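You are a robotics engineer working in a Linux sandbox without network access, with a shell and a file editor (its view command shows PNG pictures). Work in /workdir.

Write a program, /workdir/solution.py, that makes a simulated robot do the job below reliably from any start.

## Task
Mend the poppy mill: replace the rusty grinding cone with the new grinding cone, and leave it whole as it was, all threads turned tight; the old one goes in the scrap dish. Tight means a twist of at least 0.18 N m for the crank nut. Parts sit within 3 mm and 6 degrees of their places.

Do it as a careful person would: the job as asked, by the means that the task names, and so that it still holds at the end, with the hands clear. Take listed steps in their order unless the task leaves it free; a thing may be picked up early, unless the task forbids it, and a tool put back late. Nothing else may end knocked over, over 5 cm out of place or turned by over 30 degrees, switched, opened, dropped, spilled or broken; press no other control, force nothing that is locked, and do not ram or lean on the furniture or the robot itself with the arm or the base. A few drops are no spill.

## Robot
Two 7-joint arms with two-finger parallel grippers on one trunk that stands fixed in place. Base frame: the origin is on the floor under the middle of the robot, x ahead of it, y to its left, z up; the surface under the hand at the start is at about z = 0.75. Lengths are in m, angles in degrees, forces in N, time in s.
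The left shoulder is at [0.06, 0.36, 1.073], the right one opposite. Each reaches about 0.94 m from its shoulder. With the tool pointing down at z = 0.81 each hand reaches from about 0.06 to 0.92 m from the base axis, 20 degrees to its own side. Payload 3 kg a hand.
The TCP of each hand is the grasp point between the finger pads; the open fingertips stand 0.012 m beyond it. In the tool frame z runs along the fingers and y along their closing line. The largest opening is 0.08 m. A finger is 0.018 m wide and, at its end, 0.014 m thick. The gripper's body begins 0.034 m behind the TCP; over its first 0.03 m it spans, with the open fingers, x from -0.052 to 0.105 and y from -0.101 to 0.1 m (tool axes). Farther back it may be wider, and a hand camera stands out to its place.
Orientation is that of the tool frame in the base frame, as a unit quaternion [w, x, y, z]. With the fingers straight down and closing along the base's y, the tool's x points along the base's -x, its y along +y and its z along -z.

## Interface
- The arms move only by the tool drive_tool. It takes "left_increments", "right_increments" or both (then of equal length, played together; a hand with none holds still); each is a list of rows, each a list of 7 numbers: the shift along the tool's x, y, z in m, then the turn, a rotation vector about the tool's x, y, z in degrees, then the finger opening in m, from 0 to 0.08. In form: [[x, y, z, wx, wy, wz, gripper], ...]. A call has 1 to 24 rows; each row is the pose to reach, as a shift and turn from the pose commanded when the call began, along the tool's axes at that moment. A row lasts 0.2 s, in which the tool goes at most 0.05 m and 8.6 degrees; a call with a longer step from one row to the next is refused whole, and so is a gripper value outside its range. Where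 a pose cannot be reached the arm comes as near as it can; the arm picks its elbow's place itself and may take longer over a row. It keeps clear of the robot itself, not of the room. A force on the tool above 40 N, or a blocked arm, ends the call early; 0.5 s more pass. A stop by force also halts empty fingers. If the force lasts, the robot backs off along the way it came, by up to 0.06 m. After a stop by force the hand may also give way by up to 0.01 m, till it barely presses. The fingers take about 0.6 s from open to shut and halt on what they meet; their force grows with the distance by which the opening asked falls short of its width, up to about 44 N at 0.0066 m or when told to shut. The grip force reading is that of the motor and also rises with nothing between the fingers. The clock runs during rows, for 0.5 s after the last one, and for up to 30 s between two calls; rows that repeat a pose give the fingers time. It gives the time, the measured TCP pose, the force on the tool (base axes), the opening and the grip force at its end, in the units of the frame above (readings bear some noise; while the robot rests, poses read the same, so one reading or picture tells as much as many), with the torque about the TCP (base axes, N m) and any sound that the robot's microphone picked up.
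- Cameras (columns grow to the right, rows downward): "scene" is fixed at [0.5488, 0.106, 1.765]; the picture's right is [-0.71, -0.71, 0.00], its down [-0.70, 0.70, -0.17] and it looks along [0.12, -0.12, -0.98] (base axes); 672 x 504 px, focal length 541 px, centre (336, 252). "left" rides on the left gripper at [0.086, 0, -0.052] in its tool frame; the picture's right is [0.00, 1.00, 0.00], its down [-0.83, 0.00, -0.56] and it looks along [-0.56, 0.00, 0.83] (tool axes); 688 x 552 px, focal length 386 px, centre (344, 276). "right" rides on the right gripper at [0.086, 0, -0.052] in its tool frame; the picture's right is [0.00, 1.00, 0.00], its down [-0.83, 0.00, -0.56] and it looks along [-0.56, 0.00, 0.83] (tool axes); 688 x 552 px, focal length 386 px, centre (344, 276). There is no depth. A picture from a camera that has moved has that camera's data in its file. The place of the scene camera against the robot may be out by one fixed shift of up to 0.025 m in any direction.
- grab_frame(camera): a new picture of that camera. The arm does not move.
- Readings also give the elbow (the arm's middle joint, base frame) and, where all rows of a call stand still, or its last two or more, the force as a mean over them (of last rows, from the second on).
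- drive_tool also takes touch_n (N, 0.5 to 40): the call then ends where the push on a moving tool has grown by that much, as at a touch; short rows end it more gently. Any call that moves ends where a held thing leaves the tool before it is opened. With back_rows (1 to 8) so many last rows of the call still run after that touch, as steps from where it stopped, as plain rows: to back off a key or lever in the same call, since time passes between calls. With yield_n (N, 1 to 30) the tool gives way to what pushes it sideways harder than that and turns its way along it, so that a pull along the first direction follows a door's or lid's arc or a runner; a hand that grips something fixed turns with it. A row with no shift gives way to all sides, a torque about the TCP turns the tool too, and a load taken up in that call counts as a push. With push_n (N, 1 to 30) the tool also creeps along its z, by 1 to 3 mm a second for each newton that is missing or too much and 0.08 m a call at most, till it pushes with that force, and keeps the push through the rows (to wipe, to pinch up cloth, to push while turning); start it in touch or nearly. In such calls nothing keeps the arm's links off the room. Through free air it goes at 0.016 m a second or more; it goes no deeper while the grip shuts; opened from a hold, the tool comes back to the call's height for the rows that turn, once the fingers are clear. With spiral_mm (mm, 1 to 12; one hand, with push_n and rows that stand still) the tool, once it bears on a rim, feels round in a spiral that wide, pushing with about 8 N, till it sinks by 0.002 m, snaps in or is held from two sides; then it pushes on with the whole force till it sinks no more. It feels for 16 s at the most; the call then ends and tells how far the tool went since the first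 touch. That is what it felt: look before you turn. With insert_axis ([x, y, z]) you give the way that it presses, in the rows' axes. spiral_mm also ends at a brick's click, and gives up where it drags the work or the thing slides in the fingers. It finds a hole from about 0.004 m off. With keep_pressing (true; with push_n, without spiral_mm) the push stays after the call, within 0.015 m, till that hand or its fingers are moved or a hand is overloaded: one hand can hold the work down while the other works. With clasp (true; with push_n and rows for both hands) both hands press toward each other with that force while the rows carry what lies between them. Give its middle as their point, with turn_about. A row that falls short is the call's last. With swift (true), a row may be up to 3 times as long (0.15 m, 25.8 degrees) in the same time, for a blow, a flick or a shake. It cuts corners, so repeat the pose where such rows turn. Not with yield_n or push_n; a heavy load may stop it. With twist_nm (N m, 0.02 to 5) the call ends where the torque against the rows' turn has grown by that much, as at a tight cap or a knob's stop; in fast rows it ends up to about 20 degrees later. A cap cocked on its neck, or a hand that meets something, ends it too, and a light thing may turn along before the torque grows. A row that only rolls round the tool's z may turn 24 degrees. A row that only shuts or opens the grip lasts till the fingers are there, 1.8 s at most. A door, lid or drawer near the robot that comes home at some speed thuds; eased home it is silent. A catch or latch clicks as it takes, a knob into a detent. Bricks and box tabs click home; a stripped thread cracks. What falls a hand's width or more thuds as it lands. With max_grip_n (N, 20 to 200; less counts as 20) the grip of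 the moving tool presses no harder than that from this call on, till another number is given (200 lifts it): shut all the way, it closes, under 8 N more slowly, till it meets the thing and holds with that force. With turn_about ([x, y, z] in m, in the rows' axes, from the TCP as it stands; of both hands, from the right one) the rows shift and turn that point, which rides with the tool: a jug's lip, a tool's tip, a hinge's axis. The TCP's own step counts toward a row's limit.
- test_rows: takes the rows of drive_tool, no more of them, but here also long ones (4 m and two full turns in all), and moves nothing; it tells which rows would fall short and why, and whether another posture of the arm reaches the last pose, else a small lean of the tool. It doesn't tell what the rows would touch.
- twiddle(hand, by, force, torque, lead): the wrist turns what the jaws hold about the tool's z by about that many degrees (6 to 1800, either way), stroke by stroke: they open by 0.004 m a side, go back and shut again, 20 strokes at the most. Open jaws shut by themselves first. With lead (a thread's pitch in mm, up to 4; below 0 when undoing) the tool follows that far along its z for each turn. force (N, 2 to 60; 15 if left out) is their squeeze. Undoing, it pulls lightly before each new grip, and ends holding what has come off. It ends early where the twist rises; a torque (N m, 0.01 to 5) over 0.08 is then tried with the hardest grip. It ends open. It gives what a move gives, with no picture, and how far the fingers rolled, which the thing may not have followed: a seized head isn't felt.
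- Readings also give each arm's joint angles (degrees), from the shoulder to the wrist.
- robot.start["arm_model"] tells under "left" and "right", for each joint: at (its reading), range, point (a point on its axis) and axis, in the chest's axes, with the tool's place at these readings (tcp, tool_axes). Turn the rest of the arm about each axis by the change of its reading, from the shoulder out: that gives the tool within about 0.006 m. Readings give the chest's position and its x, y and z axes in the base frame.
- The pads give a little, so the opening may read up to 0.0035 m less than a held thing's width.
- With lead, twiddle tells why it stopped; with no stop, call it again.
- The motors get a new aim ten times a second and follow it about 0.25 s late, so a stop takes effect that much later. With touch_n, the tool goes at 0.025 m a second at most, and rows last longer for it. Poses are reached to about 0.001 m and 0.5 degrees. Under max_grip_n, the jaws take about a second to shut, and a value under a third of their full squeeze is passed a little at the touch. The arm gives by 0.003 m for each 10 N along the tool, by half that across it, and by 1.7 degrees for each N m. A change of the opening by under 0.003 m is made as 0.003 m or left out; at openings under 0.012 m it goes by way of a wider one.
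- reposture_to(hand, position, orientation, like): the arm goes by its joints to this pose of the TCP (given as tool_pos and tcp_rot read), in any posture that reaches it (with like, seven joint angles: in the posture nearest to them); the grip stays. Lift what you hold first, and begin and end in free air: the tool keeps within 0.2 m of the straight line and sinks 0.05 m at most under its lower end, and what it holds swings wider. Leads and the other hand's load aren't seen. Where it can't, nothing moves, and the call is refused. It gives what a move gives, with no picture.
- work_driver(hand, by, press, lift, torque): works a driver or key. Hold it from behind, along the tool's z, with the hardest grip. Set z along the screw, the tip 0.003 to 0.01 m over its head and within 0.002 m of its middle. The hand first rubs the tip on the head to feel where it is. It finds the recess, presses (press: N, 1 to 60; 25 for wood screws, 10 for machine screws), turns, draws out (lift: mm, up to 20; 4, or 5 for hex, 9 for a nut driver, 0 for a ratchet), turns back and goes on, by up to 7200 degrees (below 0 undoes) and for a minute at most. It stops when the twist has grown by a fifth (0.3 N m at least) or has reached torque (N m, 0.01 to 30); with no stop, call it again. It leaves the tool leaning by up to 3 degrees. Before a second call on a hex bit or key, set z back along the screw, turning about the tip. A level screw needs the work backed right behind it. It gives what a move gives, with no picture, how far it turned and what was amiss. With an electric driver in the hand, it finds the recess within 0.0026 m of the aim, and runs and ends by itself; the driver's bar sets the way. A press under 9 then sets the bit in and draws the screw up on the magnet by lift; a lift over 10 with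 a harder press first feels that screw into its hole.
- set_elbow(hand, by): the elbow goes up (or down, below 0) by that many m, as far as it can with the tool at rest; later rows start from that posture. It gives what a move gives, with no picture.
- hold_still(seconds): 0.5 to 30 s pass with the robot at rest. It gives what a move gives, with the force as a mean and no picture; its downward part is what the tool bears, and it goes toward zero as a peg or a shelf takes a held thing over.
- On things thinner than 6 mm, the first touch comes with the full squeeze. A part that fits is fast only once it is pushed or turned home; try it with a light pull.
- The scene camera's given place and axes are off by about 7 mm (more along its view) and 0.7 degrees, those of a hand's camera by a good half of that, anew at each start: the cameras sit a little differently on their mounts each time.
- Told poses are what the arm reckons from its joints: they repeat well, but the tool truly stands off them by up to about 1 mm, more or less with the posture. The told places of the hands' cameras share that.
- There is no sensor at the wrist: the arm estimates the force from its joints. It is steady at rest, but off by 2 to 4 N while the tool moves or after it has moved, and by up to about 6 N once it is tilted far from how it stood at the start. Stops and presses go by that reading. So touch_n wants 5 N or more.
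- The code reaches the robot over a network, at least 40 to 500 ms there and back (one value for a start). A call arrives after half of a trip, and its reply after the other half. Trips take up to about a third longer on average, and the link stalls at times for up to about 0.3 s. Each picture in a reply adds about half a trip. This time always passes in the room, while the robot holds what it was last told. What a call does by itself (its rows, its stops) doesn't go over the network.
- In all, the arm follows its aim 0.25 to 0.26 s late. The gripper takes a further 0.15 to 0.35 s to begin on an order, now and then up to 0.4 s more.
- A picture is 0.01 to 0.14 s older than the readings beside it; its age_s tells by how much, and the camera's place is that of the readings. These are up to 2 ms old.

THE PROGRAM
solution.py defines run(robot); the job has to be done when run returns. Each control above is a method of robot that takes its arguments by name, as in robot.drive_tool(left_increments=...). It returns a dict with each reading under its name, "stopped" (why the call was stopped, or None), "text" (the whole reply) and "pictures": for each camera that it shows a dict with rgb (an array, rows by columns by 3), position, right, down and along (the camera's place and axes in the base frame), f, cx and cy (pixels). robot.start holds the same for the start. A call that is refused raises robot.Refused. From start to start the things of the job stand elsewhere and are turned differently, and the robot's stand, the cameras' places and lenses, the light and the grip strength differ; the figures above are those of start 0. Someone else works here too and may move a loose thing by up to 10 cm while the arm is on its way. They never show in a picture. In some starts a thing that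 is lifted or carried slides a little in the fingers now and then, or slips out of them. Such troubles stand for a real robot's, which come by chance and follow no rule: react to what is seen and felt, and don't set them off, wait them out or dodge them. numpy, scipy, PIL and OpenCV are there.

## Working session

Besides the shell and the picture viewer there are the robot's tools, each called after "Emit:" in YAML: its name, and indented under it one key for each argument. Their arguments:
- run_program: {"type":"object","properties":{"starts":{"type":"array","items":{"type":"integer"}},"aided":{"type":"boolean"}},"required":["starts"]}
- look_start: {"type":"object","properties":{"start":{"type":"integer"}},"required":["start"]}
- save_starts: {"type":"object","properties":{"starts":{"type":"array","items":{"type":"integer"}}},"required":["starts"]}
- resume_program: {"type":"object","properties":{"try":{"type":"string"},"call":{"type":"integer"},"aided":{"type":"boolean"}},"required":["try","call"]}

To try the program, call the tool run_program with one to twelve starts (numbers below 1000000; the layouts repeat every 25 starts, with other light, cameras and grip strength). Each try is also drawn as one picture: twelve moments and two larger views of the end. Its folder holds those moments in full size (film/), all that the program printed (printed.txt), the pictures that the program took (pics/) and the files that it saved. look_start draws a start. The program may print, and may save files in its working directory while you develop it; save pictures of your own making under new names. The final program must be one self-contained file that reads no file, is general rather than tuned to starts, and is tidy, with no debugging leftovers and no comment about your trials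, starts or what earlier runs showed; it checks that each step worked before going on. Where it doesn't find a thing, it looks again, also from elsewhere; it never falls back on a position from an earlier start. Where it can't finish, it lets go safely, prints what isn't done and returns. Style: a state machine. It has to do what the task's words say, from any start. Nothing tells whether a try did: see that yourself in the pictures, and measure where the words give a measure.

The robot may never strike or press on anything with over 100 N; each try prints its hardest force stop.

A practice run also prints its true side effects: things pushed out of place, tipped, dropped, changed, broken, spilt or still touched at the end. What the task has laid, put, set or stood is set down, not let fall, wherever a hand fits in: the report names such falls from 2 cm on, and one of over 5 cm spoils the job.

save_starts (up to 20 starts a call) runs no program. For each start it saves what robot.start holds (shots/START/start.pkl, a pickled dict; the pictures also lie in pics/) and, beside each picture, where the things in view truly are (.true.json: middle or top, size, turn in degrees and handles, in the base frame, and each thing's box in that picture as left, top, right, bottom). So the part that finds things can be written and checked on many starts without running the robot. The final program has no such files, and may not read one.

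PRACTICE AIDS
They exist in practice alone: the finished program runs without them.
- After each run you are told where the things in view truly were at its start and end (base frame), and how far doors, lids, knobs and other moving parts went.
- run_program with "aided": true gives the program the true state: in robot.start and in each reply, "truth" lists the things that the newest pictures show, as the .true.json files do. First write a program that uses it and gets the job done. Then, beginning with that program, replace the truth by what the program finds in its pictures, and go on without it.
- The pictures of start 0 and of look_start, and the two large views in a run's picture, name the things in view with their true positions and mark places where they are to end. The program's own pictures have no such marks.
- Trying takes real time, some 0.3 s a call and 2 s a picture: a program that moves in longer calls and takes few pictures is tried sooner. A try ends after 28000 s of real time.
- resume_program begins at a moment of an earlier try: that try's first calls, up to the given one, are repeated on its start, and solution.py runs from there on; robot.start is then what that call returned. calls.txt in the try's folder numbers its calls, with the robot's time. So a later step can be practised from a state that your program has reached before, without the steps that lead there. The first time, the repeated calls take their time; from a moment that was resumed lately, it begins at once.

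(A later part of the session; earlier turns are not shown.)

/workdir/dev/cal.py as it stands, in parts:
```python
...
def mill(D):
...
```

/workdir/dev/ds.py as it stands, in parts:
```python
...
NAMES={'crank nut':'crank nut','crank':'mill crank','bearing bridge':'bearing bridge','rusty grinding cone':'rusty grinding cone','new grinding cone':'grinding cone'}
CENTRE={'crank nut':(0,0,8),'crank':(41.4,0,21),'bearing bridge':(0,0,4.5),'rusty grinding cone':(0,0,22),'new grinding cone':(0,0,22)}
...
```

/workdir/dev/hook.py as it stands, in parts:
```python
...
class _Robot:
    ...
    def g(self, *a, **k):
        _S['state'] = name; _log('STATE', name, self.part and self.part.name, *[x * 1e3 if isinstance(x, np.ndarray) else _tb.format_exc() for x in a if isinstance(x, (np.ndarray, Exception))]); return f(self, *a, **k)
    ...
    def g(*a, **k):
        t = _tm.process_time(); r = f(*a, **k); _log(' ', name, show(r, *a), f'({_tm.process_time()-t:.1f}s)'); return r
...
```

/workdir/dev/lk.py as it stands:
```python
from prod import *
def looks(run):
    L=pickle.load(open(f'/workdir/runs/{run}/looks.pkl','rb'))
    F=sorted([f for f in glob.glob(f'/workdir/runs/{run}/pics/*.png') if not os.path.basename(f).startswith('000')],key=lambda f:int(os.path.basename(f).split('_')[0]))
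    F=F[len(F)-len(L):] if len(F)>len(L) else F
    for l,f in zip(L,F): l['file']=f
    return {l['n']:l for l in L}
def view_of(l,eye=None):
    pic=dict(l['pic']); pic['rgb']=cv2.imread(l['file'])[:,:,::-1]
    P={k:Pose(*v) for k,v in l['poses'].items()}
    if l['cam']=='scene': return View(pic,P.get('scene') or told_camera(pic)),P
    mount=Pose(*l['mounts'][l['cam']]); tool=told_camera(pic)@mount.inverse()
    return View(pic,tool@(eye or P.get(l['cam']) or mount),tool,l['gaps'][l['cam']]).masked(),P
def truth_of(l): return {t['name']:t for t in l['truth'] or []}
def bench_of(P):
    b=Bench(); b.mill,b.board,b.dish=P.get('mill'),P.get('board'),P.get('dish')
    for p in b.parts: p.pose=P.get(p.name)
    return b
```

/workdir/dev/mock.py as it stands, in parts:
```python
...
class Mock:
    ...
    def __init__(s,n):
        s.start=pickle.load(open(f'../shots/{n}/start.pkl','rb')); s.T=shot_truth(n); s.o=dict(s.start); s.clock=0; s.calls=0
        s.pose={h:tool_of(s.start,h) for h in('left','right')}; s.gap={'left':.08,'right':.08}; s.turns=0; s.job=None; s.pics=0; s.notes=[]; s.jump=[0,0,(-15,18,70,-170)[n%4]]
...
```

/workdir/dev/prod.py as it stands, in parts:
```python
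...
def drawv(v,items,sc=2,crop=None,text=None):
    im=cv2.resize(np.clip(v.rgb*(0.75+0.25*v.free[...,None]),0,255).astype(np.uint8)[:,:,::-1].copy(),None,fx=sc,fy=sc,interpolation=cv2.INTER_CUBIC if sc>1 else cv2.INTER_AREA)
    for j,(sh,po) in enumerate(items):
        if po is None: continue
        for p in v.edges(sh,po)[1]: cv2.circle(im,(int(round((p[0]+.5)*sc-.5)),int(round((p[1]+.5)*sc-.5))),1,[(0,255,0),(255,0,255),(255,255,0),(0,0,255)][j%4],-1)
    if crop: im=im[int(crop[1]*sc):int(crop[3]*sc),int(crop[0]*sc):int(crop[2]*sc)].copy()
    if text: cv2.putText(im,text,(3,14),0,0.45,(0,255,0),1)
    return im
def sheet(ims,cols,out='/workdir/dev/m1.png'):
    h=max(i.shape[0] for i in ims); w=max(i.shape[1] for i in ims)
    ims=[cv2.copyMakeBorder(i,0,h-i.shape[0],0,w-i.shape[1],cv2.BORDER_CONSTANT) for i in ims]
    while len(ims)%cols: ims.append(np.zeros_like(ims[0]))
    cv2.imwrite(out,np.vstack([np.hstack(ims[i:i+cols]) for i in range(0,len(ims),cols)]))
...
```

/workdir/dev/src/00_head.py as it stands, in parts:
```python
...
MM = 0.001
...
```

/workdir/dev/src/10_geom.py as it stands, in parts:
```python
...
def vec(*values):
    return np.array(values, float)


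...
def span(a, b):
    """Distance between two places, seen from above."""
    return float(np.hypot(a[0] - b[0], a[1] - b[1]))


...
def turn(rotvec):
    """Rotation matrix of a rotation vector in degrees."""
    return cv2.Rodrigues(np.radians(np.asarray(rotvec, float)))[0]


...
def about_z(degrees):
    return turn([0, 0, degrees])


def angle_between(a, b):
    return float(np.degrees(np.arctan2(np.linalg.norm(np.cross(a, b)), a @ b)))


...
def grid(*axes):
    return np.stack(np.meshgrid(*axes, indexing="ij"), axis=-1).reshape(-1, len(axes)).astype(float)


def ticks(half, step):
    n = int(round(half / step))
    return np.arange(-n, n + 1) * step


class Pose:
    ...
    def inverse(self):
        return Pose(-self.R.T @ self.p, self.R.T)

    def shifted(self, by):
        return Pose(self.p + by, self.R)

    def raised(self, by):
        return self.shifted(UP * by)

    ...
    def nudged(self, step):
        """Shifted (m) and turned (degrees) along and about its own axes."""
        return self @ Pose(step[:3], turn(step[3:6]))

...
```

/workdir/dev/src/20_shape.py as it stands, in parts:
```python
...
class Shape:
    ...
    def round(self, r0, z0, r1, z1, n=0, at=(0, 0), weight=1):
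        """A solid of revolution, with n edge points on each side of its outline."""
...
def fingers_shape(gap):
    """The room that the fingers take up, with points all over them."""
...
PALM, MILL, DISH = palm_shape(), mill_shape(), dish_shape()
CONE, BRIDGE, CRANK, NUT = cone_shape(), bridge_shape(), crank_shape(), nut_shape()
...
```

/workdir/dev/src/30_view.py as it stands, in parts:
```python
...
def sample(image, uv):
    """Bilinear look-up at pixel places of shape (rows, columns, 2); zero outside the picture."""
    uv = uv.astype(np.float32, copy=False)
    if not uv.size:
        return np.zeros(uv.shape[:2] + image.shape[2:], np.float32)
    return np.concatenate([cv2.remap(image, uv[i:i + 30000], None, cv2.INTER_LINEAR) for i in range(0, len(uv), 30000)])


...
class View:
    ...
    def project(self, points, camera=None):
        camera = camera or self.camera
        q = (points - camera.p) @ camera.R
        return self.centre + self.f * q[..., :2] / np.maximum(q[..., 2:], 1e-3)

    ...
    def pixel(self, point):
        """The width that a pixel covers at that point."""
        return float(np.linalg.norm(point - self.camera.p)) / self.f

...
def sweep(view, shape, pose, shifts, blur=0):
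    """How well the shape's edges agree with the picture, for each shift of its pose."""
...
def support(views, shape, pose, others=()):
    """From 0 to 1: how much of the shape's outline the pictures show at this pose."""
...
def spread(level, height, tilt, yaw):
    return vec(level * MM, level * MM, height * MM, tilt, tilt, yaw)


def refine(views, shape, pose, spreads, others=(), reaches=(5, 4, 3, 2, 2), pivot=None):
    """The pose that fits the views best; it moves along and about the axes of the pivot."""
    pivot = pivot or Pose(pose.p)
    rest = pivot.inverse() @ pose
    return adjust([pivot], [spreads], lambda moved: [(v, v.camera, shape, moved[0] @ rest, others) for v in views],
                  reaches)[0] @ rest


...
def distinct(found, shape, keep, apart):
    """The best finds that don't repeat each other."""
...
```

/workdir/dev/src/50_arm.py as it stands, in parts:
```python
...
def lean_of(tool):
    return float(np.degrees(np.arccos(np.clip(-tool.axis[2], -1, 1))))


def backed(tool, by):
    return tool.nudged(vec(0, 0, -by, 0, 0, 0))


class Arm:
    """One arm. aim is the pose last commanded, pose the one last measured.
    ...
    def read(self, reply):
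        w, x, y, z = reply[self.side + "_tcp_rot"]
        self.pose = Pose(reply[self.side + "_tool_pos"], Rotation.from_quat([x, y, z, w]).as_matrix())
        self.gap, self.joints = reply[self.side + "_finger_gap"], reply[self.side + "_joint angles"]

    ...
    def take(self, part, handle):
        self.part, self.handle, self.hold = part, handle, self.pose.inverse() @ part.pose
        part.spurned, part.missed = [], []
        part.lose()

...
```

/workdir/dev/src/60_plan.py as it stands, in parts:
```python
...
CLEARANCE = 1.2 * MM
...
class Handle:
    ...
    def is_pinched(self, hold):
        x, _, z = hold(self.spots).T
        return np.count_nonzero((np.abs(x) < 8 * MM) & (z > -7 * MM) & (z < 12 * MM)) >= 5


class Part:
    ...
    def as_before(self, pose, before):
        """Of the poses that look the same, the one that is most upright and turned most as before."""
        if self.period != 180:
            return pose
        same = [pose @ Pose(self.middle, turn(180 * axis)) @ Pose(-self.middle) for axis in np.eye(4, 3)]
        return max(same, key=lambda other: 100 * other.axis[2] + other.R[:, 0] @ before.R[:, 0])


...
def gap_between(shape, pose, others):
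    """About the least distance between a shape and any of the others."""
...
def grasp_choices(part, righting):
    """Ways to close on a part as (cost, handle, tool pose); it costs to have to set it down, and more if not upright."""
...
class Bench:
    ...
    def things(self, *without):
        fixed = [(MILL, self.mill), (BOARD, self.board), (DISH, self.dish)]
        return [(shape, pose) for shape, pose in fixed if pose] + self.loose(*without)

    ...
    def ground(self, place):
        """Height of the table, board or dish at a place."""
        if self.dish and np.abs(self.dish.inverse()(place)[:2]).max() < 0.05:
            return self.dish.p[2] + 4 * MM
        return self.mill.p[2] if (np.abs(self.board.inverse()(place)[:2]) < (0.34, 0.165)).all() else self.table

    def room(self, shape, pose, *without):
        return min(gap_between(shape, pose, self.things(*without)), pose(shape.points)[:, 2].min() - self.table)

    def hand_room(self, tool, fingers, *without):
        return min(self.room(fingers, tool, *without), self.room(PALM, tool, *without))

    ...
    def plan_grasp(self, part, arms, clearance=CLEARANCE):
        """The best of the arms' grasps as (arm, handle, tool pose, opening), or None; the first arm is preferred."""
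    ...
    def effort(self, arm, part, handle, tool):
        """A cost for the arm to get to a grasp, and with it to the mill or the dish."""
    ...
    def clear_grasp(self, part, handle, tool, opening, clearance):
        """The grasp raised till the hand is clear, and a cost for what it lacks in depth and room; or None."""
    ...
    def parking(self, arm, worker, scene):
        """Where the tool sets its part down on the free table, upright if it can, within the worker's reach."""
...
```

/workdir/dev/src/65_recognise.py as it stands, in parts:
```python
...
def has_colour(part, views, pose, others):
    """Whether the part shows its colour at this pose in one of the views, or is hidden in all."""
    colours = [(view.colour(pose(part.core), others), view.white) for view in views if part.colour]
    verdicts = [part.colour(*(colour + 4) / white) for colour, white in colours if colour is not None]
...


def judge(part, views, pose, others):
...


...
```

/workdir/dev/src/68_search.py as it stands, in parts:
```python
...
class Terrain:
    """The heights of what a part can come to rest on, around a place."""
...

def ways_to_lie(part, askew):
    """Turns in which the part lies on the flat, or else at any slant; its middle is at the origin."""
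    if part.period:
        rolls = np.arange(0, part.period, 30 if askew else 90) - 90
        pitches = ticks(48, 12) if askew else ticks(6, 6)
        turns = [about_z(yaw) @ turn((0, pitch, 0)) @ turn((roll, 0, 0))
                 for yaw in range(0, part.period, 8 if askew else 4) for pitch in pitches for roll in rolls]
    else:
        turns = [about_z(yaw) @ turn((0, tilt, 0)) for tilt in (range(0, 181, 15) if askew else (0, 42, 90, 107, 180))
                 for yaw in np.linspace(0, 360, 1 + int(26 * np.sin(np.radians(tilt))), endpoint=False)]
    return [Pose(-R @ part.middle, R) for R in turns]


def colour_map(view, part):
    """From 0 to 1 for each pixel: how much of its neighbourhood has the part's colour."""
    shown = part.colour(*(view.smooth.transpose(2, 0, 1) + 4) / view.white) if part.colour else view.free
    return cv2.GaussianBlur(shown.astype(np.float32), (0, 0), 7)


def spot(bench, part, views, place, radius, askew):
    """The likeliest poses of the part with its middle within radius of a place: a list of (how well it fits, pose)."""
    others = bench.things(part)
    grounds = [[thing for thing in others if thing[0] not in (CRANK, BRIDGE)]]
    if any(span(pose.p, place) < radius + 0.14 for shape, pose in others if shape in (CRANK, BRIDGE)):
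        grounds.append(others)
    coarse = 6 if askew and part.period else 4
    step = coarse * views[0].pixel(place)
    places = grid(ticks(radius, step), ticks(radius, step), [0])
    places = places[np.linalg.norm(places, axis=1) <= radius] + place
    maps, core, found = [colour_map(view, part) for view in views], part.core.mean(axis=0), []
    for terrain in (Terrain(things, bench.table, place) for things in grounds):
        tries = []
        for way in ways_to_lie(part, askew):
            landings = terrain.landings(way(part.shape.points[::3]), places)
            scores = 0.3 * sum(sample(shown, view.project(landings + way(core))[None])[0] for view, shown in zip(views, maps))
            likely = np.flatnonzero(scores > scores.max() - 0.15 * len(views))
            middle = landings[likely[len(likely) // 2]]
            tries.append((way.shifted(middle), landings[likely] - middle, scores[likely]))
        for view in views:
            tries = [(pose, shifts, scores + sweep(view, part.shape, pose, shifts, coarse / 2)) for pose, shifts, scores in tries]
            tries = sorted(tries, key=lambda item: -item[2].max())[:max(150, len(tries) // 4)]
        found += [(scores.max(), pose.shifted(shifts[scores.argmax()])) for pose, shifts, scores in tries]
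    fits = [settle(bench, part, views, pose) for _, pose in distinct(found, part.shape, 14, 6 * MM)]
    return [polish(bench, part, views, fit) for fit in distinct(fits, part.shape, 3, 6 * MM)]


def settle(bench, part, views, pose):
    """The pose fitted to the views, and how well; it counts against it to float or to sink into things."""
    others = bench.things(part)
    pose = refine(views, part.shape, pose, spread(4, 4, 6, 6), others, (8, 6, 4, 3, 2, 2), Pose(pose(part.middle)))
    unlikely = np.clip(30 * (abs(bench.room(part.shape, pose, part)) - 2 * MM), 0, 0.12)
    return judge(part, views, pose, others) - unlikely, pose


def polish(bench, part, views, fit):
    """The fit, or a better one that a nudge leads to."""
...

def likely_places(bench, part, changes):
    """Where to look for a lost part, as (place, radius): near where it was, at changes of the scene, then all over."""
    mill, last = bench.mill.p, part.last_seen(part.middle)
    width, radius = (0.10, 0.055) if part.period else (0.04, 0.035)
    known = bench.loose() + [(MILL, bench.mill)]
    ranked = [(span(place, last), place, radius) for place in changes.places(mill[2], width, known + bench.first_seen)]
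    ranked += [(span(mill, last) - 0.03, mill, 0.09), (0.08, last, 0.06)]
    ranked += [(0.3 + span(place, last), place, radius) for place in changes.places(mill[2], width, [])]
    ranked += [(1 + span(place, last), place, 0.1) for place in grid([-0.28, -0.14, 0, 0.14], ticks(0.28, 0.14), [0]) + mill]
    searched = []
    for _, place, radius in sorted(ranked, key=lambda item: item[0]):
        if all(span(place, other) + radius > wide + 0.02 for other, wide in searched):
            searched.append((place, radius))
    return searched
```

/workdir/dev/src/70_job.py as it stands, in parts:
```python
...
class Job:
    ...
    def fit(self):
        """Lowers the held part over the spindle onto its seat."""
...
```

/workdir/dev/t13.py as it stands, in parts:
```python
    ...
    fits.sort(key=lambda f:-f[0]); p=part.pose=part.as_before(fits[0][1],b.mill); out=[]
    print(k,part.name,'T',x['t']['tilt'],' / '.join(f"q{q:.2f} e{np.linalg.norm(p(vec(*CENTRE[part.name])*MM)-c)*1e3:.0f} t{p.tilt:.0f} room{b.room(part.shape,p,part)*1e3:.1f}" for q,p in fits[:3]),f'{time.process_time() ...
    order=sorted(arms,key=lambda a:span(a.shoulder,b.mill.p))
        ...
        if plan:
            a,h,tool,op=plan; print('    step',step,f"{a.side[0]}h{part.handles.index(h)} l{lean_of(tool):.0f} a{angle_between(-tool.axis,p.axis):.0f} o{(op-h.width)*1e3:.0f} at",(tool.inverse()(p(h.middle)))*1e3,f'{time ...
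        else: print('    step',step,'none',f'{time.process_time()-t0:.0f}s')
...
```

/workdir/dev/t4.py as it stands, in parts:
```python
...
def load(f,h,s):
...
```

```bash
cd /workdir; cp -r dev/src dev/old/src_025; python - <<'E'
p='dev/src/68_search.py'; s=open(p).read()
a=s.index('def ways_to_lie'); b=s.index('def colour_map')
s=s[:a]+'''def ways_to_lie(part, askew):
    """Turns in which the part lies on the flat, or else at any slant; its middle is at the origin."""
    def circle(period, step, radius):
        return np.linspace(0, period, int(period * radius / step) + 1, endpoint=False)

    if part.period:
        turns = [about_z(yaw) @ turn((0, pitch, 0)) @ turn((roll, 0, 0))
                 for pitch in (ticks(80, 10) if askew else ticks(6, 6))
                 for yaw in circle(part.period, 9 if askew else 4, np.cos(np.radians(pitch)))
                 for roll in range(0, part.period, 30 if askew else 90)]
    else:
        turns = [about_z(yaw) @ turn((0, tilt, 0)) for tilt in (range(0, 181, 15) if askew else (0, 42, 90, 107, 180))
                 for yaw in circle(360, 14, np.sin(np.radians(tilt)))]
    return [Pose(-R @ part.middle, R) for R in turns]


'''+s[b:]
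a=s.index('def spot('); b=s.index('def settle(')
s=s[:a]+'''def resting_places(terrains, points, places):
    """Where a thing's middle may be over the places: with the thing on top of all, or under some of it."""
    layers = [terrain.landings(points, places) for terrain in terrains]
    floor = terrains[1].landings(np.zeros((1, 3)), places)[:, 2]
    lower = [low[(low[:, 2] < high[:, 2] - 3 * MM) & (low[:, 2] > floor)] for high, low in zip(layers, layers[1:])]
    return np.vstack(layers[:1] + lower)


def spot(bench, part, views, place, radius, askew):
    """The likeliest poses of the part with its middle within radius of a place: a list of (how well it fits, pose)."""
    terrains = [Terrain([thing for thing in bench.things(part) if thing[0] not in above], bench.table, place)
                for above in ((), (CRANK, BRIDGE), (CRANK, BRIDGE, MILL, CONE))]
    coarse = 6 if askew and part.period else 4
    step = coarse * views[0].pixel(place)
    places = grid(ticks(radius, step), ticks(radius, step), [0])
    places = places[np.linalg.norm(places, axis=1) <= radius] + place
    maps, core, tries = [colour_map(view, part) for view in views], part.core.mean(axis=0), []
    for way in ways_to_lie(part, askew):
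        landings = resting_places(terrains, way(part.shape.points[::3]), places)
        scores = 0.3 * sum(sample(shown, view.project(landings + way(core))[None])[0] for view, shown in zip(views, maps))
        likely = np.flatnonzero(scores > scores.max() - 0.15 * len(views))
        middle = landings[likely[len(likely) // 2]]
        tries.append((way.shifted(middle), landings[likely] - middle, scores[likely]))
    for view in views:
        tries = [(pose, shifts, scores + sweep(view, part.shape, pose, shifts, coarse / 2)) for pose, shifts, scores in tries]
        tries = sorted(tries, key=lambda item: -item[2].max())[:max(150, len(tries) // 4)]
    found = [(scores.max(), pose.shifted(shifts[scores.argmax()])) for pose, shifts, scores in tries]
    fits = [settle(bench, part, views, pose) for _, pose in distinct(found, part.shape, 14, 6 * MM)]
    return [polish(bench, part, views, fit) for fit in distinct(fits, part.shape, 3, 6 * MM)]


'''+s[b:]
s=s.replace("ranked = [(span(place, last), place, radius) for place","ranked = [(span(place, last) / 2, place, radius) for place")
open(p,'w').write(s)
E
cd dev; cat > t14.py <<'E'
from lk import *
from ds import CENTRE,NAMES
# t14.py run n_first_view nviews part x y radius
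run,n0,nv,name=sys.argv[1],int(sys.argv[2]),int(sys.argv[3]),sys.argv[4]
L=looks(run); ns=[n for n in L if n>=n0][:nv]; vs=[view_of(L[n]) for n in ns]; views=[v for v,_ in vs]; b=bench_of(vs[0][1]); part=getattr(b,name); part.pose=None
t=[truth_of(L[n]).get(NAMES[part.name]) for n in ns]; t=[x for x in t if x][0]; c=vec(*t['centre'])
place=vec(float(sys.argv[5]),float(sys.argv[6]),0); place[2]=b.ground(place)+.09*(span(place,b.mill.p)<.02); rad=float(sys.argv[7])
for askew in (False,True):
    t0=time.process_time(); fits=sorted(spot(b,part,views,place,rad,askew),key=lambda f:-f[0])
    print(askew,[f"q{q:.2f} e{np.linalg.norm(p(vec(*CENTRE[part.name])*MM)-c)*1e3:.0f} t{p.tilt:.0f}" for q,p in fits],t['tilt'],f'{time.process_time()-t0:.0f}s')
sheet([drawv(v,[(part.shape,fits[0][1])],0.8) for v in views],2)
pickle.dump((fits[0][1].p,fits[0][1].R),open('/tmp/fit.pkl','wb'))
class R0:
    def __init__(s,n): s.start=pickle.load(open(f'../shots/{n}/start.pkl','rb'))
r=R0(0); arms=sorted([Arm(r,h) for h in('left','right')],key=lambda a:span(a.shoulder,b.mill.p)); p=part.pose=part.as_before(fits[0][1],b.mill)
for cl in (CLEARANCE,CLEARANCE-2.5*MM):
    t0=time.process_time(); plan=b.plan_grasp(part,arms,cl)
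    if plan:
        a,h,tool,op=plan; print(f"{a.side[0]}h{part.handles.index(h)} l{lean_of(tool):.0f} a{angle_between(-tool.axis,p.axis):.0f} o{(op-h.width)*1e3:.0f} at",(tool.inverse()(p(h.middle)))*1e3,f'{time.process_time()-t0:.0f}s')
        a.aim=a.pose=tool; a.take(part,h); sc=view_of(list(L.values())[0])[0]; t=b.parking(a,arms[0],sc); print('park',t and (lean_of(t),(t@a.hold).tilt,t.p)); break
    print('none')
E
(python t14.py 025_start11 61 3 crank .6982 -.093 .055 &  python t14.py 025_start11 51 4 crank .7645 -.0798 .09 > /tmp/o2; wait); cat /tmp/o2
```

```text
False ['q0.49 e47 t176', 'q0.49 e48 t101', 'q0.46 e34 t3'] 90 12s
True ['q0.62 e3 t90', 'q0.54 e6 t93', 'q0.48 e44 t161'] 90 24s
rh2 l30 a90 o20 at [0. 0. 3.] 1s
park (45.00000000000001, 45.00000000000001, array([ 0.55, -0.18,  0.8 ]))
False ['q0.31 e32 t93', 'q0.30 e50 t87', 'q0.25 e32 t175'] 90 80s
True ['q0.41 e37 t110', 'q0.40 e47 t94', 'q0.31 e47 t95'] 90 150s
none
none
```

```bash
cd /workdir/dev; cat > /tmp/a.py <<'E'
import sys; sys.path.insert(0,'/workdir/dev')
from lk import *
L=looks('025_start11'); vs=[view_of(L[n]) for n in (61,63,65)]; views=[v for v,_ in vs]; b=bench_of(vs[0][1]); part=b.crank; part.pose=None
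place=vec(.6982,-.093,.762)
fits=sorted(spot(b,part,views,place,.055,True),key=lambda f:-f[0]); q,p=fits[0]
print(q,[support([v],CRANK,p,b.things(part)) for v in views],b.room(CRANK,p,part),has_colour(part,views,p,b.things(part)))
ims=[]
for v in views:
    c=v.project(p(part.middle)); x=int(np.clip(c[0]-110,0,460)); y=int(np.clip(c[1]-110,0,330))
    ims+=[drawv(v,[(CRANK,p)],2,(x,y,x+220,y+220)),drawv(v,[],2,(x,y,x+220,y+220))]
sheet(ims[::2]+ims[1::2],3)
E
python /tmp/a.py
```

```text
0.6114364116556115 [np.float64(0.6233767636028901), np.float64(0.49304387614130973), np.float64(0.6811052580219759)] -0.001370505529146194 True
```

View /workdir/dev/m1.png

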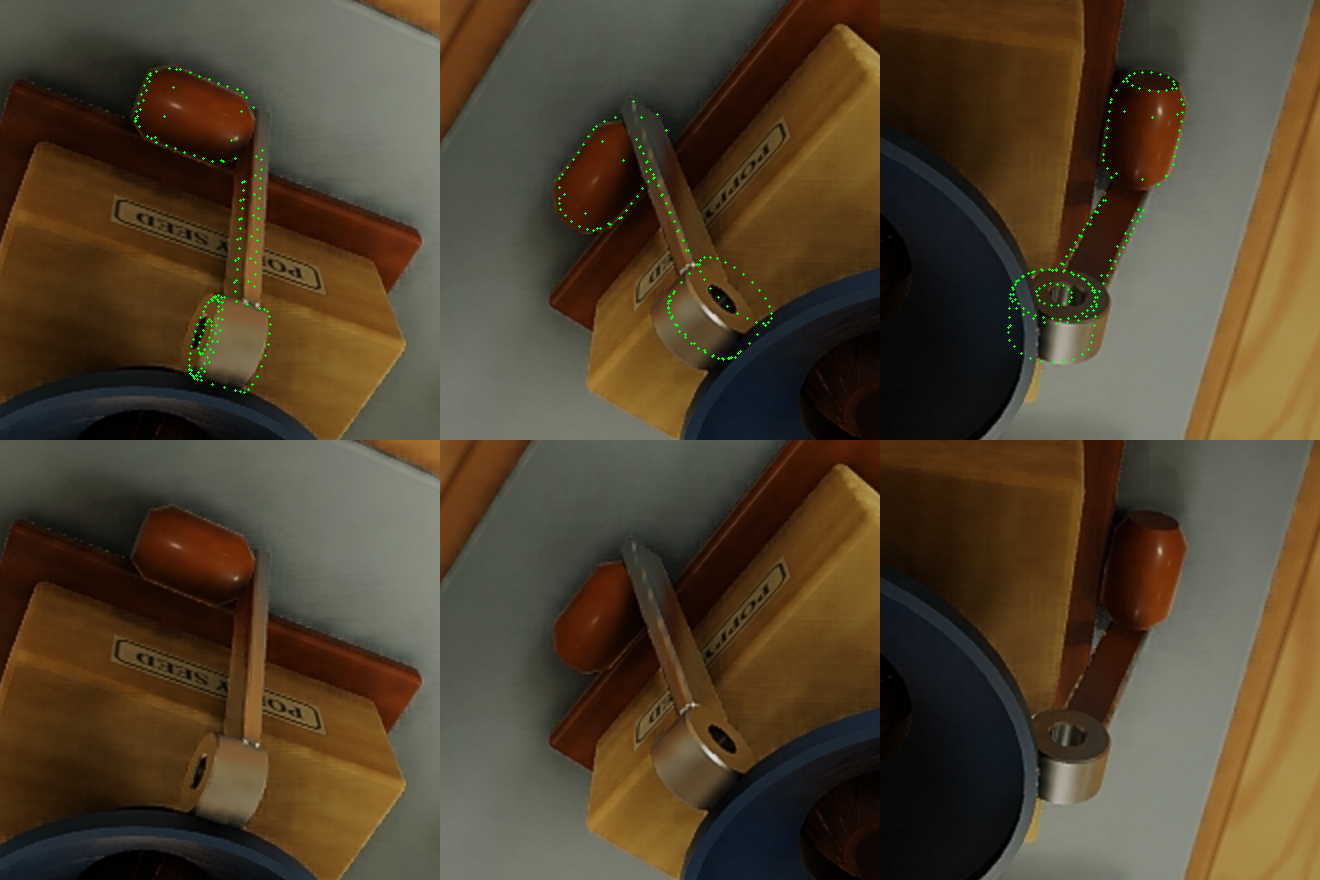

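```bash
cd /workdir; python - <<'E'
p='dev/src/68_search.py'; s=open(p).read()
a=s.index('def settle('); b=s.index('def likely_places')
s=s[:a]+'''def settle(bench, part, views, pose, reaches=(8, 6, 4, 3, 2, 2)):
    """The pose fitted to the views, and how well; it counts against it to float or to sink into things."""
    others = bench.things(part)
    pose = refine(views, part.shape, pose, spread(4, 4, 6, 6), others, reaches, Pose(pose(part.middle)))
    unlikely = np.clip(30 * (abs(bench.room(part.shape, pose, part)) - 2 * MM), 0, 0.12)
    return judge(part, views, pose, others) - unlikely, pose


def polish(bench, part, views, fit):
    """The fit, or a better one that nudges lead to: first large ones, then small ones."""
    sizes = vec(5 * MM, 5 * MM, 4 * MM, 18, *((7, 5) if part.period else (18, 0)))
    nudges = [sign * nudge for nudge in np.diag(sizes) for sign in (1, -1) if nudge.any()]
    flips = [vec(0, 0, 4 * MM, 180, 0, 0)] * (part.shape is NUT)
    centre = Pose(part.core.mean(axis=0))
    for steps, reaches in ((nudges + flips, (8, 6, 4, 3, 2, 2)), (0.45 * np.array(nudges), (4, 3, 2, 2))):
        for _ in range(4):
            poses = [(fit[1] @ centre).nudged(step) @ centre.inverse() for step in steps]
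            best = max((settle(bench, part, views, pose, reaches) for pose in poses), key=lambda other: other[0])
            if best[0] < fit[0] + 0.015:
                break
            fit = best
    return fit


'''+s[b:]
open(p,'w').write(s)
E
cd dev; python t14.py 025_start11 61 3 crank .6982 -.093 .055; (python t9.py 0 > /tmp/t9a & python t9.py 1 > /tmp/t9b; wait); cat /tmp/t9a /tmp/t9b | sort -n | cut -c1-130
```

```text
False ['q0.51 e46 t175', 'q0.49 e48 t101', 'q0.46 e34 t3'] 90 14s
True ['q0.80 e1 t89', 'q0.61 e5 t92', 'q0.50 e43 t161'] 90 26s
rh2 l20 a90 o20 at [-0.  0.  3.] 1s
park (45.00000000000003, 45.000000000000014, array([ 0.57, -0.16,  0.81]))
0 crank n T 144 q0.77 s1.00 e6 t35 / wrong q0.77 s1.00 e6 t35 4s [(9, 9, 8), (7, 6, 5), (7, 7, 6)]
1 crank T 90 q0.81 s1.00 e1 t92 15s [(76, 34, 10), (76, 35, 11), (75, 34, 10)]
2 bearing T 171 q0.98 s1.00 e1 t9 / wrong q0.62 s0.23 e39 t88 7s 
3 rusty g T 0 q0.93 s1.00 e0 t0 / wrong q0.56 s0.92 e8 t111 3s [(42, 19, 10), (36, 14, 8), (39, 18, 10)]
4 new gri T 107 q0.74 s0.96 e1 t107 / wrong q0.45 s0.44 e19 t108 4s [(74, 62, 43), (65, 58, 42), (76, 59, 38)]
5 crank n T 90 q0.82 s1.00 e0 t87 / wrong q0.67 s0.93 e4 t41 5s [(16, 13, 9), (18, 15, 13), (14, 11, 9)]
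6 crank T 90 q0.88 s1.00 e1 t88 13s [(47, 20, 6), (66, 30, 10), (78, 39, 13)]
7 bearing T 0 q1.00 s1.00 e1 t0 8s 
8 rusty g T 90 q0.84 s1.00 e1 t90 4s [(62, 28, 14), (37, 15, 7), (49, 21, 11)]
9 new gri T 23 q0.68 s1.00 e6 t41 / wrong q0.68 s1.00 e6 t41 7s || q0.85 s1.00 e2 t27 17s [(57, 58, 53), (65, 63, 54), (53, 50, 43
10 crank T 90 q0.89 s1.00 e2 t91 13s [(70, 30, 8), (57, 23, 7), (68, 30, 8)]
11 crank n T 180 q0.84 s1.00 e1 t179 / wrong q0.60 s0.99 e3 t46 4s [(9, 8, 7), (7, 6, 5), (10, 10, 8)]
12 crank T 90 q0.82 s1.00 e1 t93 14s [(61, 27, 9), (43, 19, 6), (78, 38, 11)]
13 bearing T 173 q0.99 s1.00 e1 t6 8s 
14 rusty g T 0 q0.90 s1.00 e1 t0 / wrong q0.57 s0.90 e8 t52 4s [(44, 20, 11), (45, 22, 13), (48, 23, 13)]
15 new gri T 0 q0.90 s1.00 e1 t0 / wrong q0.54 s1.00 e80 t49 5s [(60, 57, 44), (45, 43, 37), (61, 59, 48)]
16 crank n T 180 q0.92 s0.98 e1 t179 / wrong q0.70 s0.96 e4 t41 3s [(14, 13, 12), (16, 14, 13), (13, 12, 11)]
17 crank T 90 q0.84 s1.00 e1 t92 14s [(46, 19, 6), (56, 23, 8), (47, 20, 7)]
18 bearing T 148 q1.00 s1.00 e1 t33 / wrong q0.99 s1.00 e1 t16 9s 
19 crank n T 42 q0.98 s1.00 e2 t42 4s [(37, 36, 31), (19, 17, 14), (23, 21, 17)]
20 crank T 90 q0.85 s1.00 e1 t91 17s [(62, 26, 7), (49, 21, 6), (73, 34, 9)]
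21 bearing T 0 q0.99 s1.00 e1 t0 9s 
22 rusty g T 19 q0.71 s1.00 e8 t38 / wrong q0.71 s1.00 e8 t38 4s || q0.92 s1.00 e1 t19 10s [(44, 18, 10), (28, 12, 6), (32, 17, 9)
23 new gri T 105 q0.87 s0.97 e1 t105 / wrong q0.52 s0.83 e12 t109 4s [(66, 60, 47), (85, 62, 31), (68, 63, 52)]
24 crank n T 42 q0.91 s1.00 e0 t42 / wrong q0.69 s1.00 e4 t12 4s [(19, 17, 14), (14, 10, 8), (19, 17, 14)]
25 crank T 90 q0.86 s1.00 e1 t90 17s [(74, 34, 9), (75, 34, 9), (69, 31, 10)]
26 crank n T 90 q0.82 s1.00 e0 t90 / wrong q0.60 s0.98 e6 t8 5s [(24, 19, 15), (22, 18, 15), (24, 15, 12)]
27 crank T 90 q0.82 s1.00 e2 t90 14s [(63, 27, 8), (53, 22, 8), (78, 36, 9)]
28 bearing T 0 q0.98 s1.00 e1 t1 10s 
29 new gri T 0 q0.86 s1.00 e0 t0 / wrong q0.53 s0.76 e8 t112 3s [(63, 49, 40), (56, 46, 31), (71, 55, 33)]
30 crank n T 17 q0.92 s1.00 e2 t15 5s [(40, 37, 34), (19, 17, 16), (49, 45, 41)]
31 crank T 29 q0.61 s1.00 e19 t175 / wrong q0.61 s1.00 e19 t175 17s || q0.91 s1.00 e1 t28 / wrong q0.62 s1.00 e11 t60 56s [(74, 35
32 new gri T 82 q0.84 s1.00 e2 t85 / wrong q0.64 s1.00 e6 t85 8s [(65, 59, 49), (77, 72, 64), (65, 59, 51)]
33 crank n T 0 q1.00 s1.00 e1 t0 4s [(20, 17, 13), (22, 19, 15), (11, 9, 6)]
34 crank T 90 q0.86 s1.00 e1 t89 13s [(51, 21, 6), (50, 20, 6), (54, 22, 6)]
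35 bearing T 4 q0.98 s1.00 e1 t5 8s 
36 crank n T 90 q0.81 s1.00 e1 t89 / wrong q0.64 s1.00 e6 t39 4s [(19, 18, 15), (27, 25, 21), (8, 9, 8)]
37 crank T 90 q0.77 s1.00 e1 t90 16s [(77, 35, 10), (71, 32, 10), (84, 42, 11)]
38 bearing T 3 q0.98 s1.00 e1 t3 9s 
39 rusty g T 39 q0.87 s1.00 e1 t37 / wrong q0.58 s1.00 e9 t108 5s [(37, 14, 7), (37, 15, 6), (40, 17, 8)]
40 new gri T 107 q0.88 s0.95 e1 t107 4s [(77, 64, 47), (80, 65, 44), (92, 77, 48)]
```

```bash
cd /workdir/dev; cat > t15.py <<'E'
from lk import *
class R0:
    def __init__(s,n): s.start=pickle.load(open(f'../shots/{n}/start.pkl','rb'))
L=looks('025_start3'); r=R0(3)
for n in (106,134,162):
    v,P=view_of(L[n]); b=bench_of(P); arms=sorted([Arm(r,h) for h in('left','right')],key=lambda a:span(a.shoulder,b.mill.p)); part=b.new; p=part.pose
    print(n,p.p,p.axis)
    rows=[]
    for cost,h,tool in sorted(grasp_choices(part,True),key=lambda c:c[0])[:400]:
        if abs(tool.R[2,1])>.05: continue
        e=[b.effort(a,part,h,tool) for a in arms]; c=b.clear_grasp(part,h,tool,h.width+.01,CLEARANCE)
        rows.append(f"c{cost:.2f} h{part.handles.index(h)} l{lean_of(tool):.0f} a{angle_between(-tool.axis,p.axis):.0f} e{min(e):.2f} {c and round(c[1],2)}")
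    print(*rows[:40],sep=' | ')
    plan=b.plan_grasp(part,arms); a,h,tool,op=plan; print('->',f"{a.side[0]}h{part.handles.index(h)} l{lean_of(tool):.0f} a{angle_between(-tool.axis,p.axis):.0f} o{(op-h.width)*1e3:.0f} at",(tool.inverse()(p(h.middle)))*1e3)
    a.aim=a.pose=tool; a.take(part,h); sc=view_of(list(L.values())[0])[0]; t=b.parking(a,arms[0],sc); print('park',t and (lean_of(t),(t@a.hold).tilt,t.p))
E
python t15.py
```

```text
106 [ 0.6  -0.2   0.77] [-0.96  0.07 -0.28]
c3.08 h0 l45 a62 e0.17 None | c3.09 h0 l40 a67 e0.17 None | c3.17 h0 l50 a57 e0.17 None | c3.31 h0 l35 a72 e0.17 None | c3.52 h0 l30 a77 e0.17 None | c3.74 h0 l25 a82 e0.11 None | c3.86 h0 l50 a57 e0.49 None | c3.95 h0 l20 a87 e0.11 None | c4.08 h0 l45 a62 e0.49 None | c4.17 h0 l15 a92 e0.11 None | c4.29 h0 l40 a67 e0.49 None | c4.38 h0 l10 a97 e0.11 None | c4.51 h0 l35 a72 e0.49 None | c4.60 h0 l5 a102 e0.11 None | c4.72 h0 l30 a77 e0.49 None | c4.81 h0 l0 a107 e0.11 None | c4.94 h0 l25 a82 e0.49 None | c5.15 h0 l20 a87 e0.49 None | c5.23 h0 l5 a112 e0.11 None | c5.37 h0 l15 a92 e0.49 None | c5.58 h0 l10 a97 e0.49 None | c5.64 h0 l10 a117 e0.11 None | c5.80 h0 l5 a102 e0.49 None | c6.01 h0 l0 a107 e0.49 None | c6.06 h0 l15 a122 e0.11 None | c6.08 h2 l45 a62 e0.16 None | c6.09 h2 l40 a67 e0.16 None | c6.17 h2 l50 a57 e0.16 None | c6.31 h2 l35 a72 e0.16 None | c6.43 h0 l5 a112 e0.49 None | c6.47 h0 l20 a127 e0.11 None | c6.52 h2 l30 a77 e0.16 None | c6.74 h2 l25 a82 e0.11 None | c6.84 h0 l10 a117 e0.49 None | c6.86 h2 l50 a57 e0.50 None | c6.89 h0 l25 a132 e0.11 None | c6.95 h2 l20 a87 e0.11 0.84 | c7.08 h2 l45 a62 e0.50 None | c7.17 h2 l15 a92 e0.11 0.57 | c7.26 h0 l15 a122 e0.55 None
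-> rh0 l4 a107 o10 at [0.   0.06 6.84]
park (51.58055160583721, 54.99999999999999, array([ 0.56, -0.01,  0.79]))
134 [ 0.55 -0.    0.77] [ 0.55 -0.79 -0.29]
c3.09 h0 l45 a62 e0.31 None | c3.11 h0 l40 a67 e0.31 None | c3.17 h0 l50 a57 e0.31 None | c3.32 h0 l35 a72 e0.31 None | c3.54 h0 l30 a77 e0.31 None | c3.75 h0 l25 a82 e0.31 None | c3.88 h0 l50 a57 einf None | c3.97 h0 l20 a87 e0.31 None | c4.09 h0 l45 a62 einf None | c4.18 h0 l15 a92 e0.31 None | c4.31 h0 l40 a67 einf None | c4.40 h0 l10 a97 e0.31 None | c4.52 h0 l35 a72 e0.06 None | c4.61 h0 l5 a102 e0.31 None | c4.74 h0 l30 a77 e0.06 None | c4.83 h0 l0 a107 e0.31 None | c4.95 h0 l25 a82 e0.06 None | c5.17 h0 l20 a87 e0.06 0.5 | c5.24 h0 l5 a112 e0.31 None | c5.38 h0 l15 a92 e0.06 0.08 | c5.60 h0 l10 a97 e0.06 0.0 | c5.66 h0 l10 a117 e0.31 None | c5.81 h0 l5 a102 e0.06 0.0 | c6.03 h0 l0 a107 e0.06 None | c6.07 h0 l15 a122 e0.31 None | c6.09 h2 l45 a62 e0.30 None | c6.11 h2 l40 a67 e0.30 None | c6.17 h2 l50 a57 e0.30 None | c6.32 h2 l35 a72 e0.30 None | c6.44 h0 l5 a112 e0.06 None | c6.49 h0 l20 a127 e0.31 None | c6.54 h2 l30 a77 e0.30 None | c6.75 h2 l25 a82 e0.30 None | c6.86 h0 l10 a117 e0.06 None | c6.88 h2 l50 a57 einf None | c6.90 h0 l25 a132 e0.31 None | c6.97 h2 l20 a87 e0.30 None | c7.09 h2 l45 a62 einf None | c7.18 h2 l15 a92 e0.30 None | c7.27 h0 l15 a122 e0.06 None
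-> rh0 l10 a107 o20 at [-0.    0.26  7.54]
park (51.9995332075728, 54.99999999999998, array([ 0.56, -0.01,  0.79]))
162 [ 0.55 -0.    0.77] [ 0.32 -0.9  -0.29]
c3.08 h0 l45 a62 e0.25 None | c3.10 h0 l40 a67 e0.25 None | c3.17 h0 l50 a57 e0.25 None | c3.31 h0 l35 a72 e0.25 None | c3.53 h0 l30 a77 e0.25 None | c3.74 h0 l25 a82 e0.25 None | c3.87 h0 l50 a57 einf None | c3.96 h0 l20 a87 e0.25 None | c4.08 h0 l45 a62 einf None | c4.17 h0 l15 a92 e0.25 0.72 | c4.30 h0 l40 a67 einf None | c4.39 h0 l10 a97 e0.25 0.36 | c4.51 h0 l35 a72 e0.11 None | c4.60 h0 l5 a102 e0.25 0.31 | c4.73 h0 l30 a77 e0.11 0.61 | c4.82 h0 l0 a107 e0.25 None | c4.94 h0 l25 a82 e0.11 0.34 | c5.16 h0 l20 a87 e0.11 0.0 | c5.23 h0 l5 a112 e0.25 None | c5.37 h0 l15 a92 e0.11 0.0 | c5.59 h0 l10 a97 e0.11 0.0 | c5.65 h0 l10 a117 e0.25 None | c5.80 h0 l5 a102 e0.11 0.0 | c6.02 h0 l0 a107 e0.11 None | c6.06 h0 l15 a122 e0.25 None | c6.08 h2 l45 a62 e0.24 None | c6.10 h2 l40 a67 e0.24 None | c6.17 h2 l50 a57 e0.24 None | c6.31 h2 l35 a72 e0.24 None | c6.43 h0 l5 a112 e0.11 None | c6.48 h0 l20 a127 e0.25 None | c6.53 h2 l30 a77 e0.24 None | c6.74 h2 l25 a82 e0.24 0.76 | c6.85 h0 l10 a117 e0.11 None | c6.87 h2 l50 a57 einf None | c6.89 h0 l25 a132 e0.25 None | c6.96 h2 l20 a87 e0.24 0.25 | c7.08 h2 l45 a62 e0.11 0.99 | c7.17 h2 l15 a92 e0.24 0.04 | c7.26 h0 l15 a122 e0.11 None
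-> rh0 l10 a97 o20 at [0. 0. 6.]
park (51.60814735841807, 45.000000000000014, array([ 0.56, -0.01,  0.79]))
```

```bash
cd /workdir/dev; cat > /tmp/a.py <<'E'
import sys; sys.path.insert(0,'/workdir/dev')
from lk import *
L=looks('025_start3')
for n in (106,134):
  v,P=view_of(L[n]); b=bench_of(P); part=b.new; p=part.pose
  for cost,h,tool in sorted(grasp_choices(part,True),key=lambda c:c[0])[:400]:
    if abs(tool.R[2,1])>.05 or h is not part.handles[0] or cost>4.9 or round(lean_of(tool))%10: continue
    fingers,shut=fingers_shape(h.width+.01),fingers_shape(h.width+2*MM)
    print(f"l{lean_of(tool):.0f} a{angle_between(-tool.axis,p.axis):.0f}",[np.round(1e3*vec(b.room(fingers,g,part),b.room(PALM,g),gap_between(shut,g,[(part.shape,p)]),h.is_pinched(g.inverse()@p)*MM,min(b.hand_room(backed(g,d),fingers) for d in (0.006, 0.014, 0.025, 0.04))),1) for g in (tool,tool.raised(.003),tool.raised(.006))])
E
python /tmp/a.py
```

```text
l40 a67 [array([-8.9, -9. ,  0.4,  1. , -7.7]), array([-6.8, -6. , -0.5,  1. , -8.8]), array([-5.6, -3. , -1.4,  1. , -8.8])]
l50 a57 [array([ -7.3, -29.5,   0.2,   1. , -25.7]), array([ -6.8, -26.5,  -0.7,   1. , -22.7]), array([ -6.8, -23.5,  -0.8,   1. , -19.7])]
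l30 a77 [array([-6. , -1.2,  0.9,  1. , -7.4]), array([-5.2,  1.4, -0. ,  1. , -7.4]), array([-5.4,  4. , -0.9,  1. , -6.1])]
l50 a57 [array([-7.3, -1.9,  0.2,  1. , -6.6]), array([-6.8,  0. , -0.7,  1. , -6.3]), array([-6.8,  2. , -0.8,  1. , -9.3])]
l20 a87 [array([-6.2,  1.1,  1.1,  1. , -5.9]), array([-5.1,  3.9,  0.8,  1. , -5.2]), array([-5.6,  6.8, -0.1,  1. , -3.5])]
l40 a67 [array([-8.9, -2.2,  0.4,  1. , -7.7]), array([-6.8,  0.1, -0.5,  1. , -8.8]), array([-5.6,  2.4, -1.4,  1. , -8.8])]
l10 a97 [array([-1.7,  4.6,  1. ,  1. , -3.5]), array([-3. ,  7.5,  0.7,  1. , -3. ]), array([-2.4, 10.5,  0.2,  1. , -0.9])]
l30 a77 [array([-6. , -1.2,  0.9,  1. , -7.4]), array([-5.2,  1.4, -0. ,  1. , -7.4]), array([-5.4,  4. , -0.9,  1. , -6.1])]
l0 a107 [array([ 0.5,  8.6, -0.2,  1. ,  0.5]), array([ 0.5, 10.9, -0.2,  1. ,  0.6]), array([ 0.5, 13.3, -0.2,  1. ,  0.9])]
l40 a67 [array([  0.8, -36.3,   0.3,   1. , -35.9]), array([  3.8, -33.4,  -0.5,   1. , -35.9]), array([  6.8, -30.5,  -1.4,   1. , -35. ])]
l50 a57 [array([  0.5, -50.4,   0.2,   1. , -47.6]), array([  3.5, -48.1,  -0.7,   1. , -45.6]), array([  6.5, -46. ,  -0.8,   1. , -43.7])]
l30 a77 [array([  1.5, -28.1,   0.9,   1. , -30.3]), array([  4.5, -25.1,  -0. ,   1. , -30.3]), array([  7.5, -23.4,  -0.9,   1. , -30.2])]
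l50 a57 [array([  0.5, -20.4,   0.2,   1. , -27.6]), array([  3.5, -20.4,  -0.7,   1. , -28.5]), array([  6.5, -19.4,  -0.8,   1. , -28.5])]
l20 a87 [array([  2.5, -19.9,   1.1,   1. , -22.9]), array([  5.5, -21.6,   0.8,   1. , -22.9]), array([  8.5, -20.5,  -0.1,   1. , -22.4])]
l40 a67 [array([  0.8, -11.1,   0.3,   1. , -22.9]), array([  3.8, -10. ,  -0.5,   1. , -22.9]), array([  6.8, -10.7,  -1.4,   1. , -21. ])]
l10 a97 [array([  3.7, -16. ,   1.1,   1. , -12.7]), array([  6.7, -13. ,   0.7,   1. , -12.3]), array([  9.7, -12.7,   0.2,   1. , -10.1])]
l30 a77 [array([ 1.5, -9.6,  0.9,  1. , -9.9]), array([ 4.5, -8.4, -0. ,  1. , -8.4]), array([ 7.5, -6.9, -0.9,  1. , -6.9])]
l0 a107 [array([ 5.2, -4.9, -0.1,  1. , -2.1]), array([ 8.2, -3.5, -0.1,  1. , -0.8]), array([11.2, -2.1, -0.1,  1. ,  0.8])]
```

```bash
cd /workdir; grep -h 'spiral_mm' runs/025_start*/log.txt | sed 's/.*insert_axis[^}]*}//' | cut -c1-330 | head -30; grep -n '^2[4-9][0-9]\|^3[0-9][0-9]' runs/025_start3/calls.txt | sed -n 1,3p | cut -c1-300
```

```text
 -> [765.5 -80.4 867.8] f[-2.   0.7  1.8] tz0.0 gap16.4 gf45.4 q [15, 52, 9, 70, -9, 58, -15] row 2: it sank and bears again, or is held from two sides ['the right tool went since the first touch: [-0.0005, -0.0011, -0.0611]']
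 -> [766.  -79.8 911.3] f[ 0.  -0.3  1.6] tz0.05 gap27.0 gf44.9 q [15, 49, 10, 70, -9, 62, -14] row 2: it sank and bears again, or is held from two sides ['the right tool went since the first touch: [-0.0008, -0.0007, -0.0039]']
 -> [765.1 -28.2 888.9] f[-1.3 -1.1  0.5] tz0.09 gap21.4 gf33.2 q [16, 57, 17, 58, -15, 66, -59] row 2: it sank and bears again, or is held from two sides ['the right tool went since the first touch: [-0.0001, -0.0009, -0.013]']
 -> [765.4 -80.4 888.9] f[-2.9 -1.3  3.1] tz0.16 gap21.4 gf35.0 q [9, 52, 20, 68, -18, 63, -60] row 2: it sank and bears again, or is held from two sides ['the right tool went since the first touch: [0.0005, 0.0005, -0.0129]']
 -> [765.6  19.9 867.8] f[-0.1 -0.5  1.6] tz0.03 gap17.4 gf29.2 q [18, 59, 14, 57, -12, 64, -22] row 2: it sank and bears again, or is held from two sides ['the left tool went since the first touch: [-0.0003, 0.0008, -0.039]']
 -> [764.9  19.3 889.5] f[ 0.3 -0.3  0.5] tz0.05 gap21.6 gf28.7 q [13, 57, 20, 60, -15, 64, -58] row 2: it sank and bears again, or is held from two sides ['the left tool went since the first touch: [-0.0004, 0.0003, -0.013]']
 -> [765.2  19.  911.1] f[-1.   0.3  0.5] tz0.03 gap25.4 gf29.0 q [17, 57, 16, 56, -14, 68, -37] row 2: it sank and bears again, or is held from two sides ['the left tool went since the first touch: [-0.0007, 0.0006, -0.0038]']
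 -> [764.4 -80.4 879.5] f[ 2.5 -2.   2.2] tz0.03 gap21.6 gf38.2 q [10, 52, 17, 70, -15, 60, -62] row 2: it sank and bears again, or is held from two sides ['the right tool went since the first touch: [-0.0009, 0.0001, -0.022]']
 -> [764.8 -81.5 889.5] f[ 0.1 -1.1  2.5] tz-0.07 gap21.4 gf38.1 q [10, 51, 18, 70, -16, 60, -61] row 2: it sank and bears again, or is held from two sides ['the right tool went since the first touch: [-0.0002, -0.0005, -0.013]']
 -> [764.6 -81.1 884.1] f[-7.2 -2.3  5.3] tz-0.51 gap21.3 gf39.0 q [18, 51, 6, 68, -7, 62, -65]  ['the right tool went since the first touch: [-0.0003, 0.0002, -0.0011]']
 -> [763.1 -81.6 883.2] f[9.5 1.2 1.8] tz0.26 gap21.3 gf39.0 q [18, 50, 6, 70, -8, 61, -64]  ['the right tool went since the first touch: [-0.0011, -0.0005, -0.001]']
 -> [763.7 -76.9 900.7] f[-1.9  1.1  0.3] tz-0.17 gap21.5 gf38.8 q [17, 50, 8, 67, -7, 64, -64] row 2: it sank and bears again, or is held from two sides ['the right tool went since the first touch: [0.0015, 0.0004, -0.013]']
 -> [764.1 -76.7 887.7] f[-1.6  0.4  1. ] tz-0.16 gap21.5 gf39.4 q [17, 51, 8, 68, -8, 62, -64] row 2: it sank and bears again, or is held from two sides ['the right tool went since the first touch: [0.0003, 0.0001, -0.0131]']
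 -> [764.2 -79.8 910.6] f[-1.2 -1.5  6.2] tz0.01 gap25.5 gf39.1 q [24, 48, -3, 69, 2, 62, 19]  ['the right tool went since the first touch: [-0.0004, 0.0003, 0.0]']
 -> [815.6 119.7 866.8] f[0.4 1.1 0.6] tz0.05 gap16.4 gf39.2 q [10, 63, 15, 51, -14, 67, -6] row 2: it sank and bears again, or is held from two sides ['the left tool went since the first touch: [0.0, 0.0005, -0.0606]']
 -> [814.2 120.7 910.6] f[2.1 0.4 1.8] tz0.05 gap26.9 gf38.5 q [9, 60, 17, 50, -15, 72, -17] row 2: it sank and bears again, or is held from two sides ['the left tool went since the first touch: [-0.0006, 0.0011, -0.0041]']
 -> [766.3  18.8 867.6] f[-0.1  2.1  1.1] tz0.04 gap16.5 gf30.8 q [19, 60, 13, 57, -13, 65, -14] row 2: it sank and bears again, or is held from two sides ['the left tool went since the first touch: [-0.0001, 0.0006, -0.0598]']
 -> [764.9  20.5 889.6] f[-0.7 -1.7  1.1] tz0.01 gap21.5 gf31.4 q [12, 57, 22, 61, -15, 62, -58] row 2: it sank and bears again, or is held from two sides ['the left tool went since the first touch: [0.0003, -0.0001, -0.0131]']
240:240 604.2 s drive_tool
241:241 621.5 s drive_tool
242:242 622.6 s drive_tool
```

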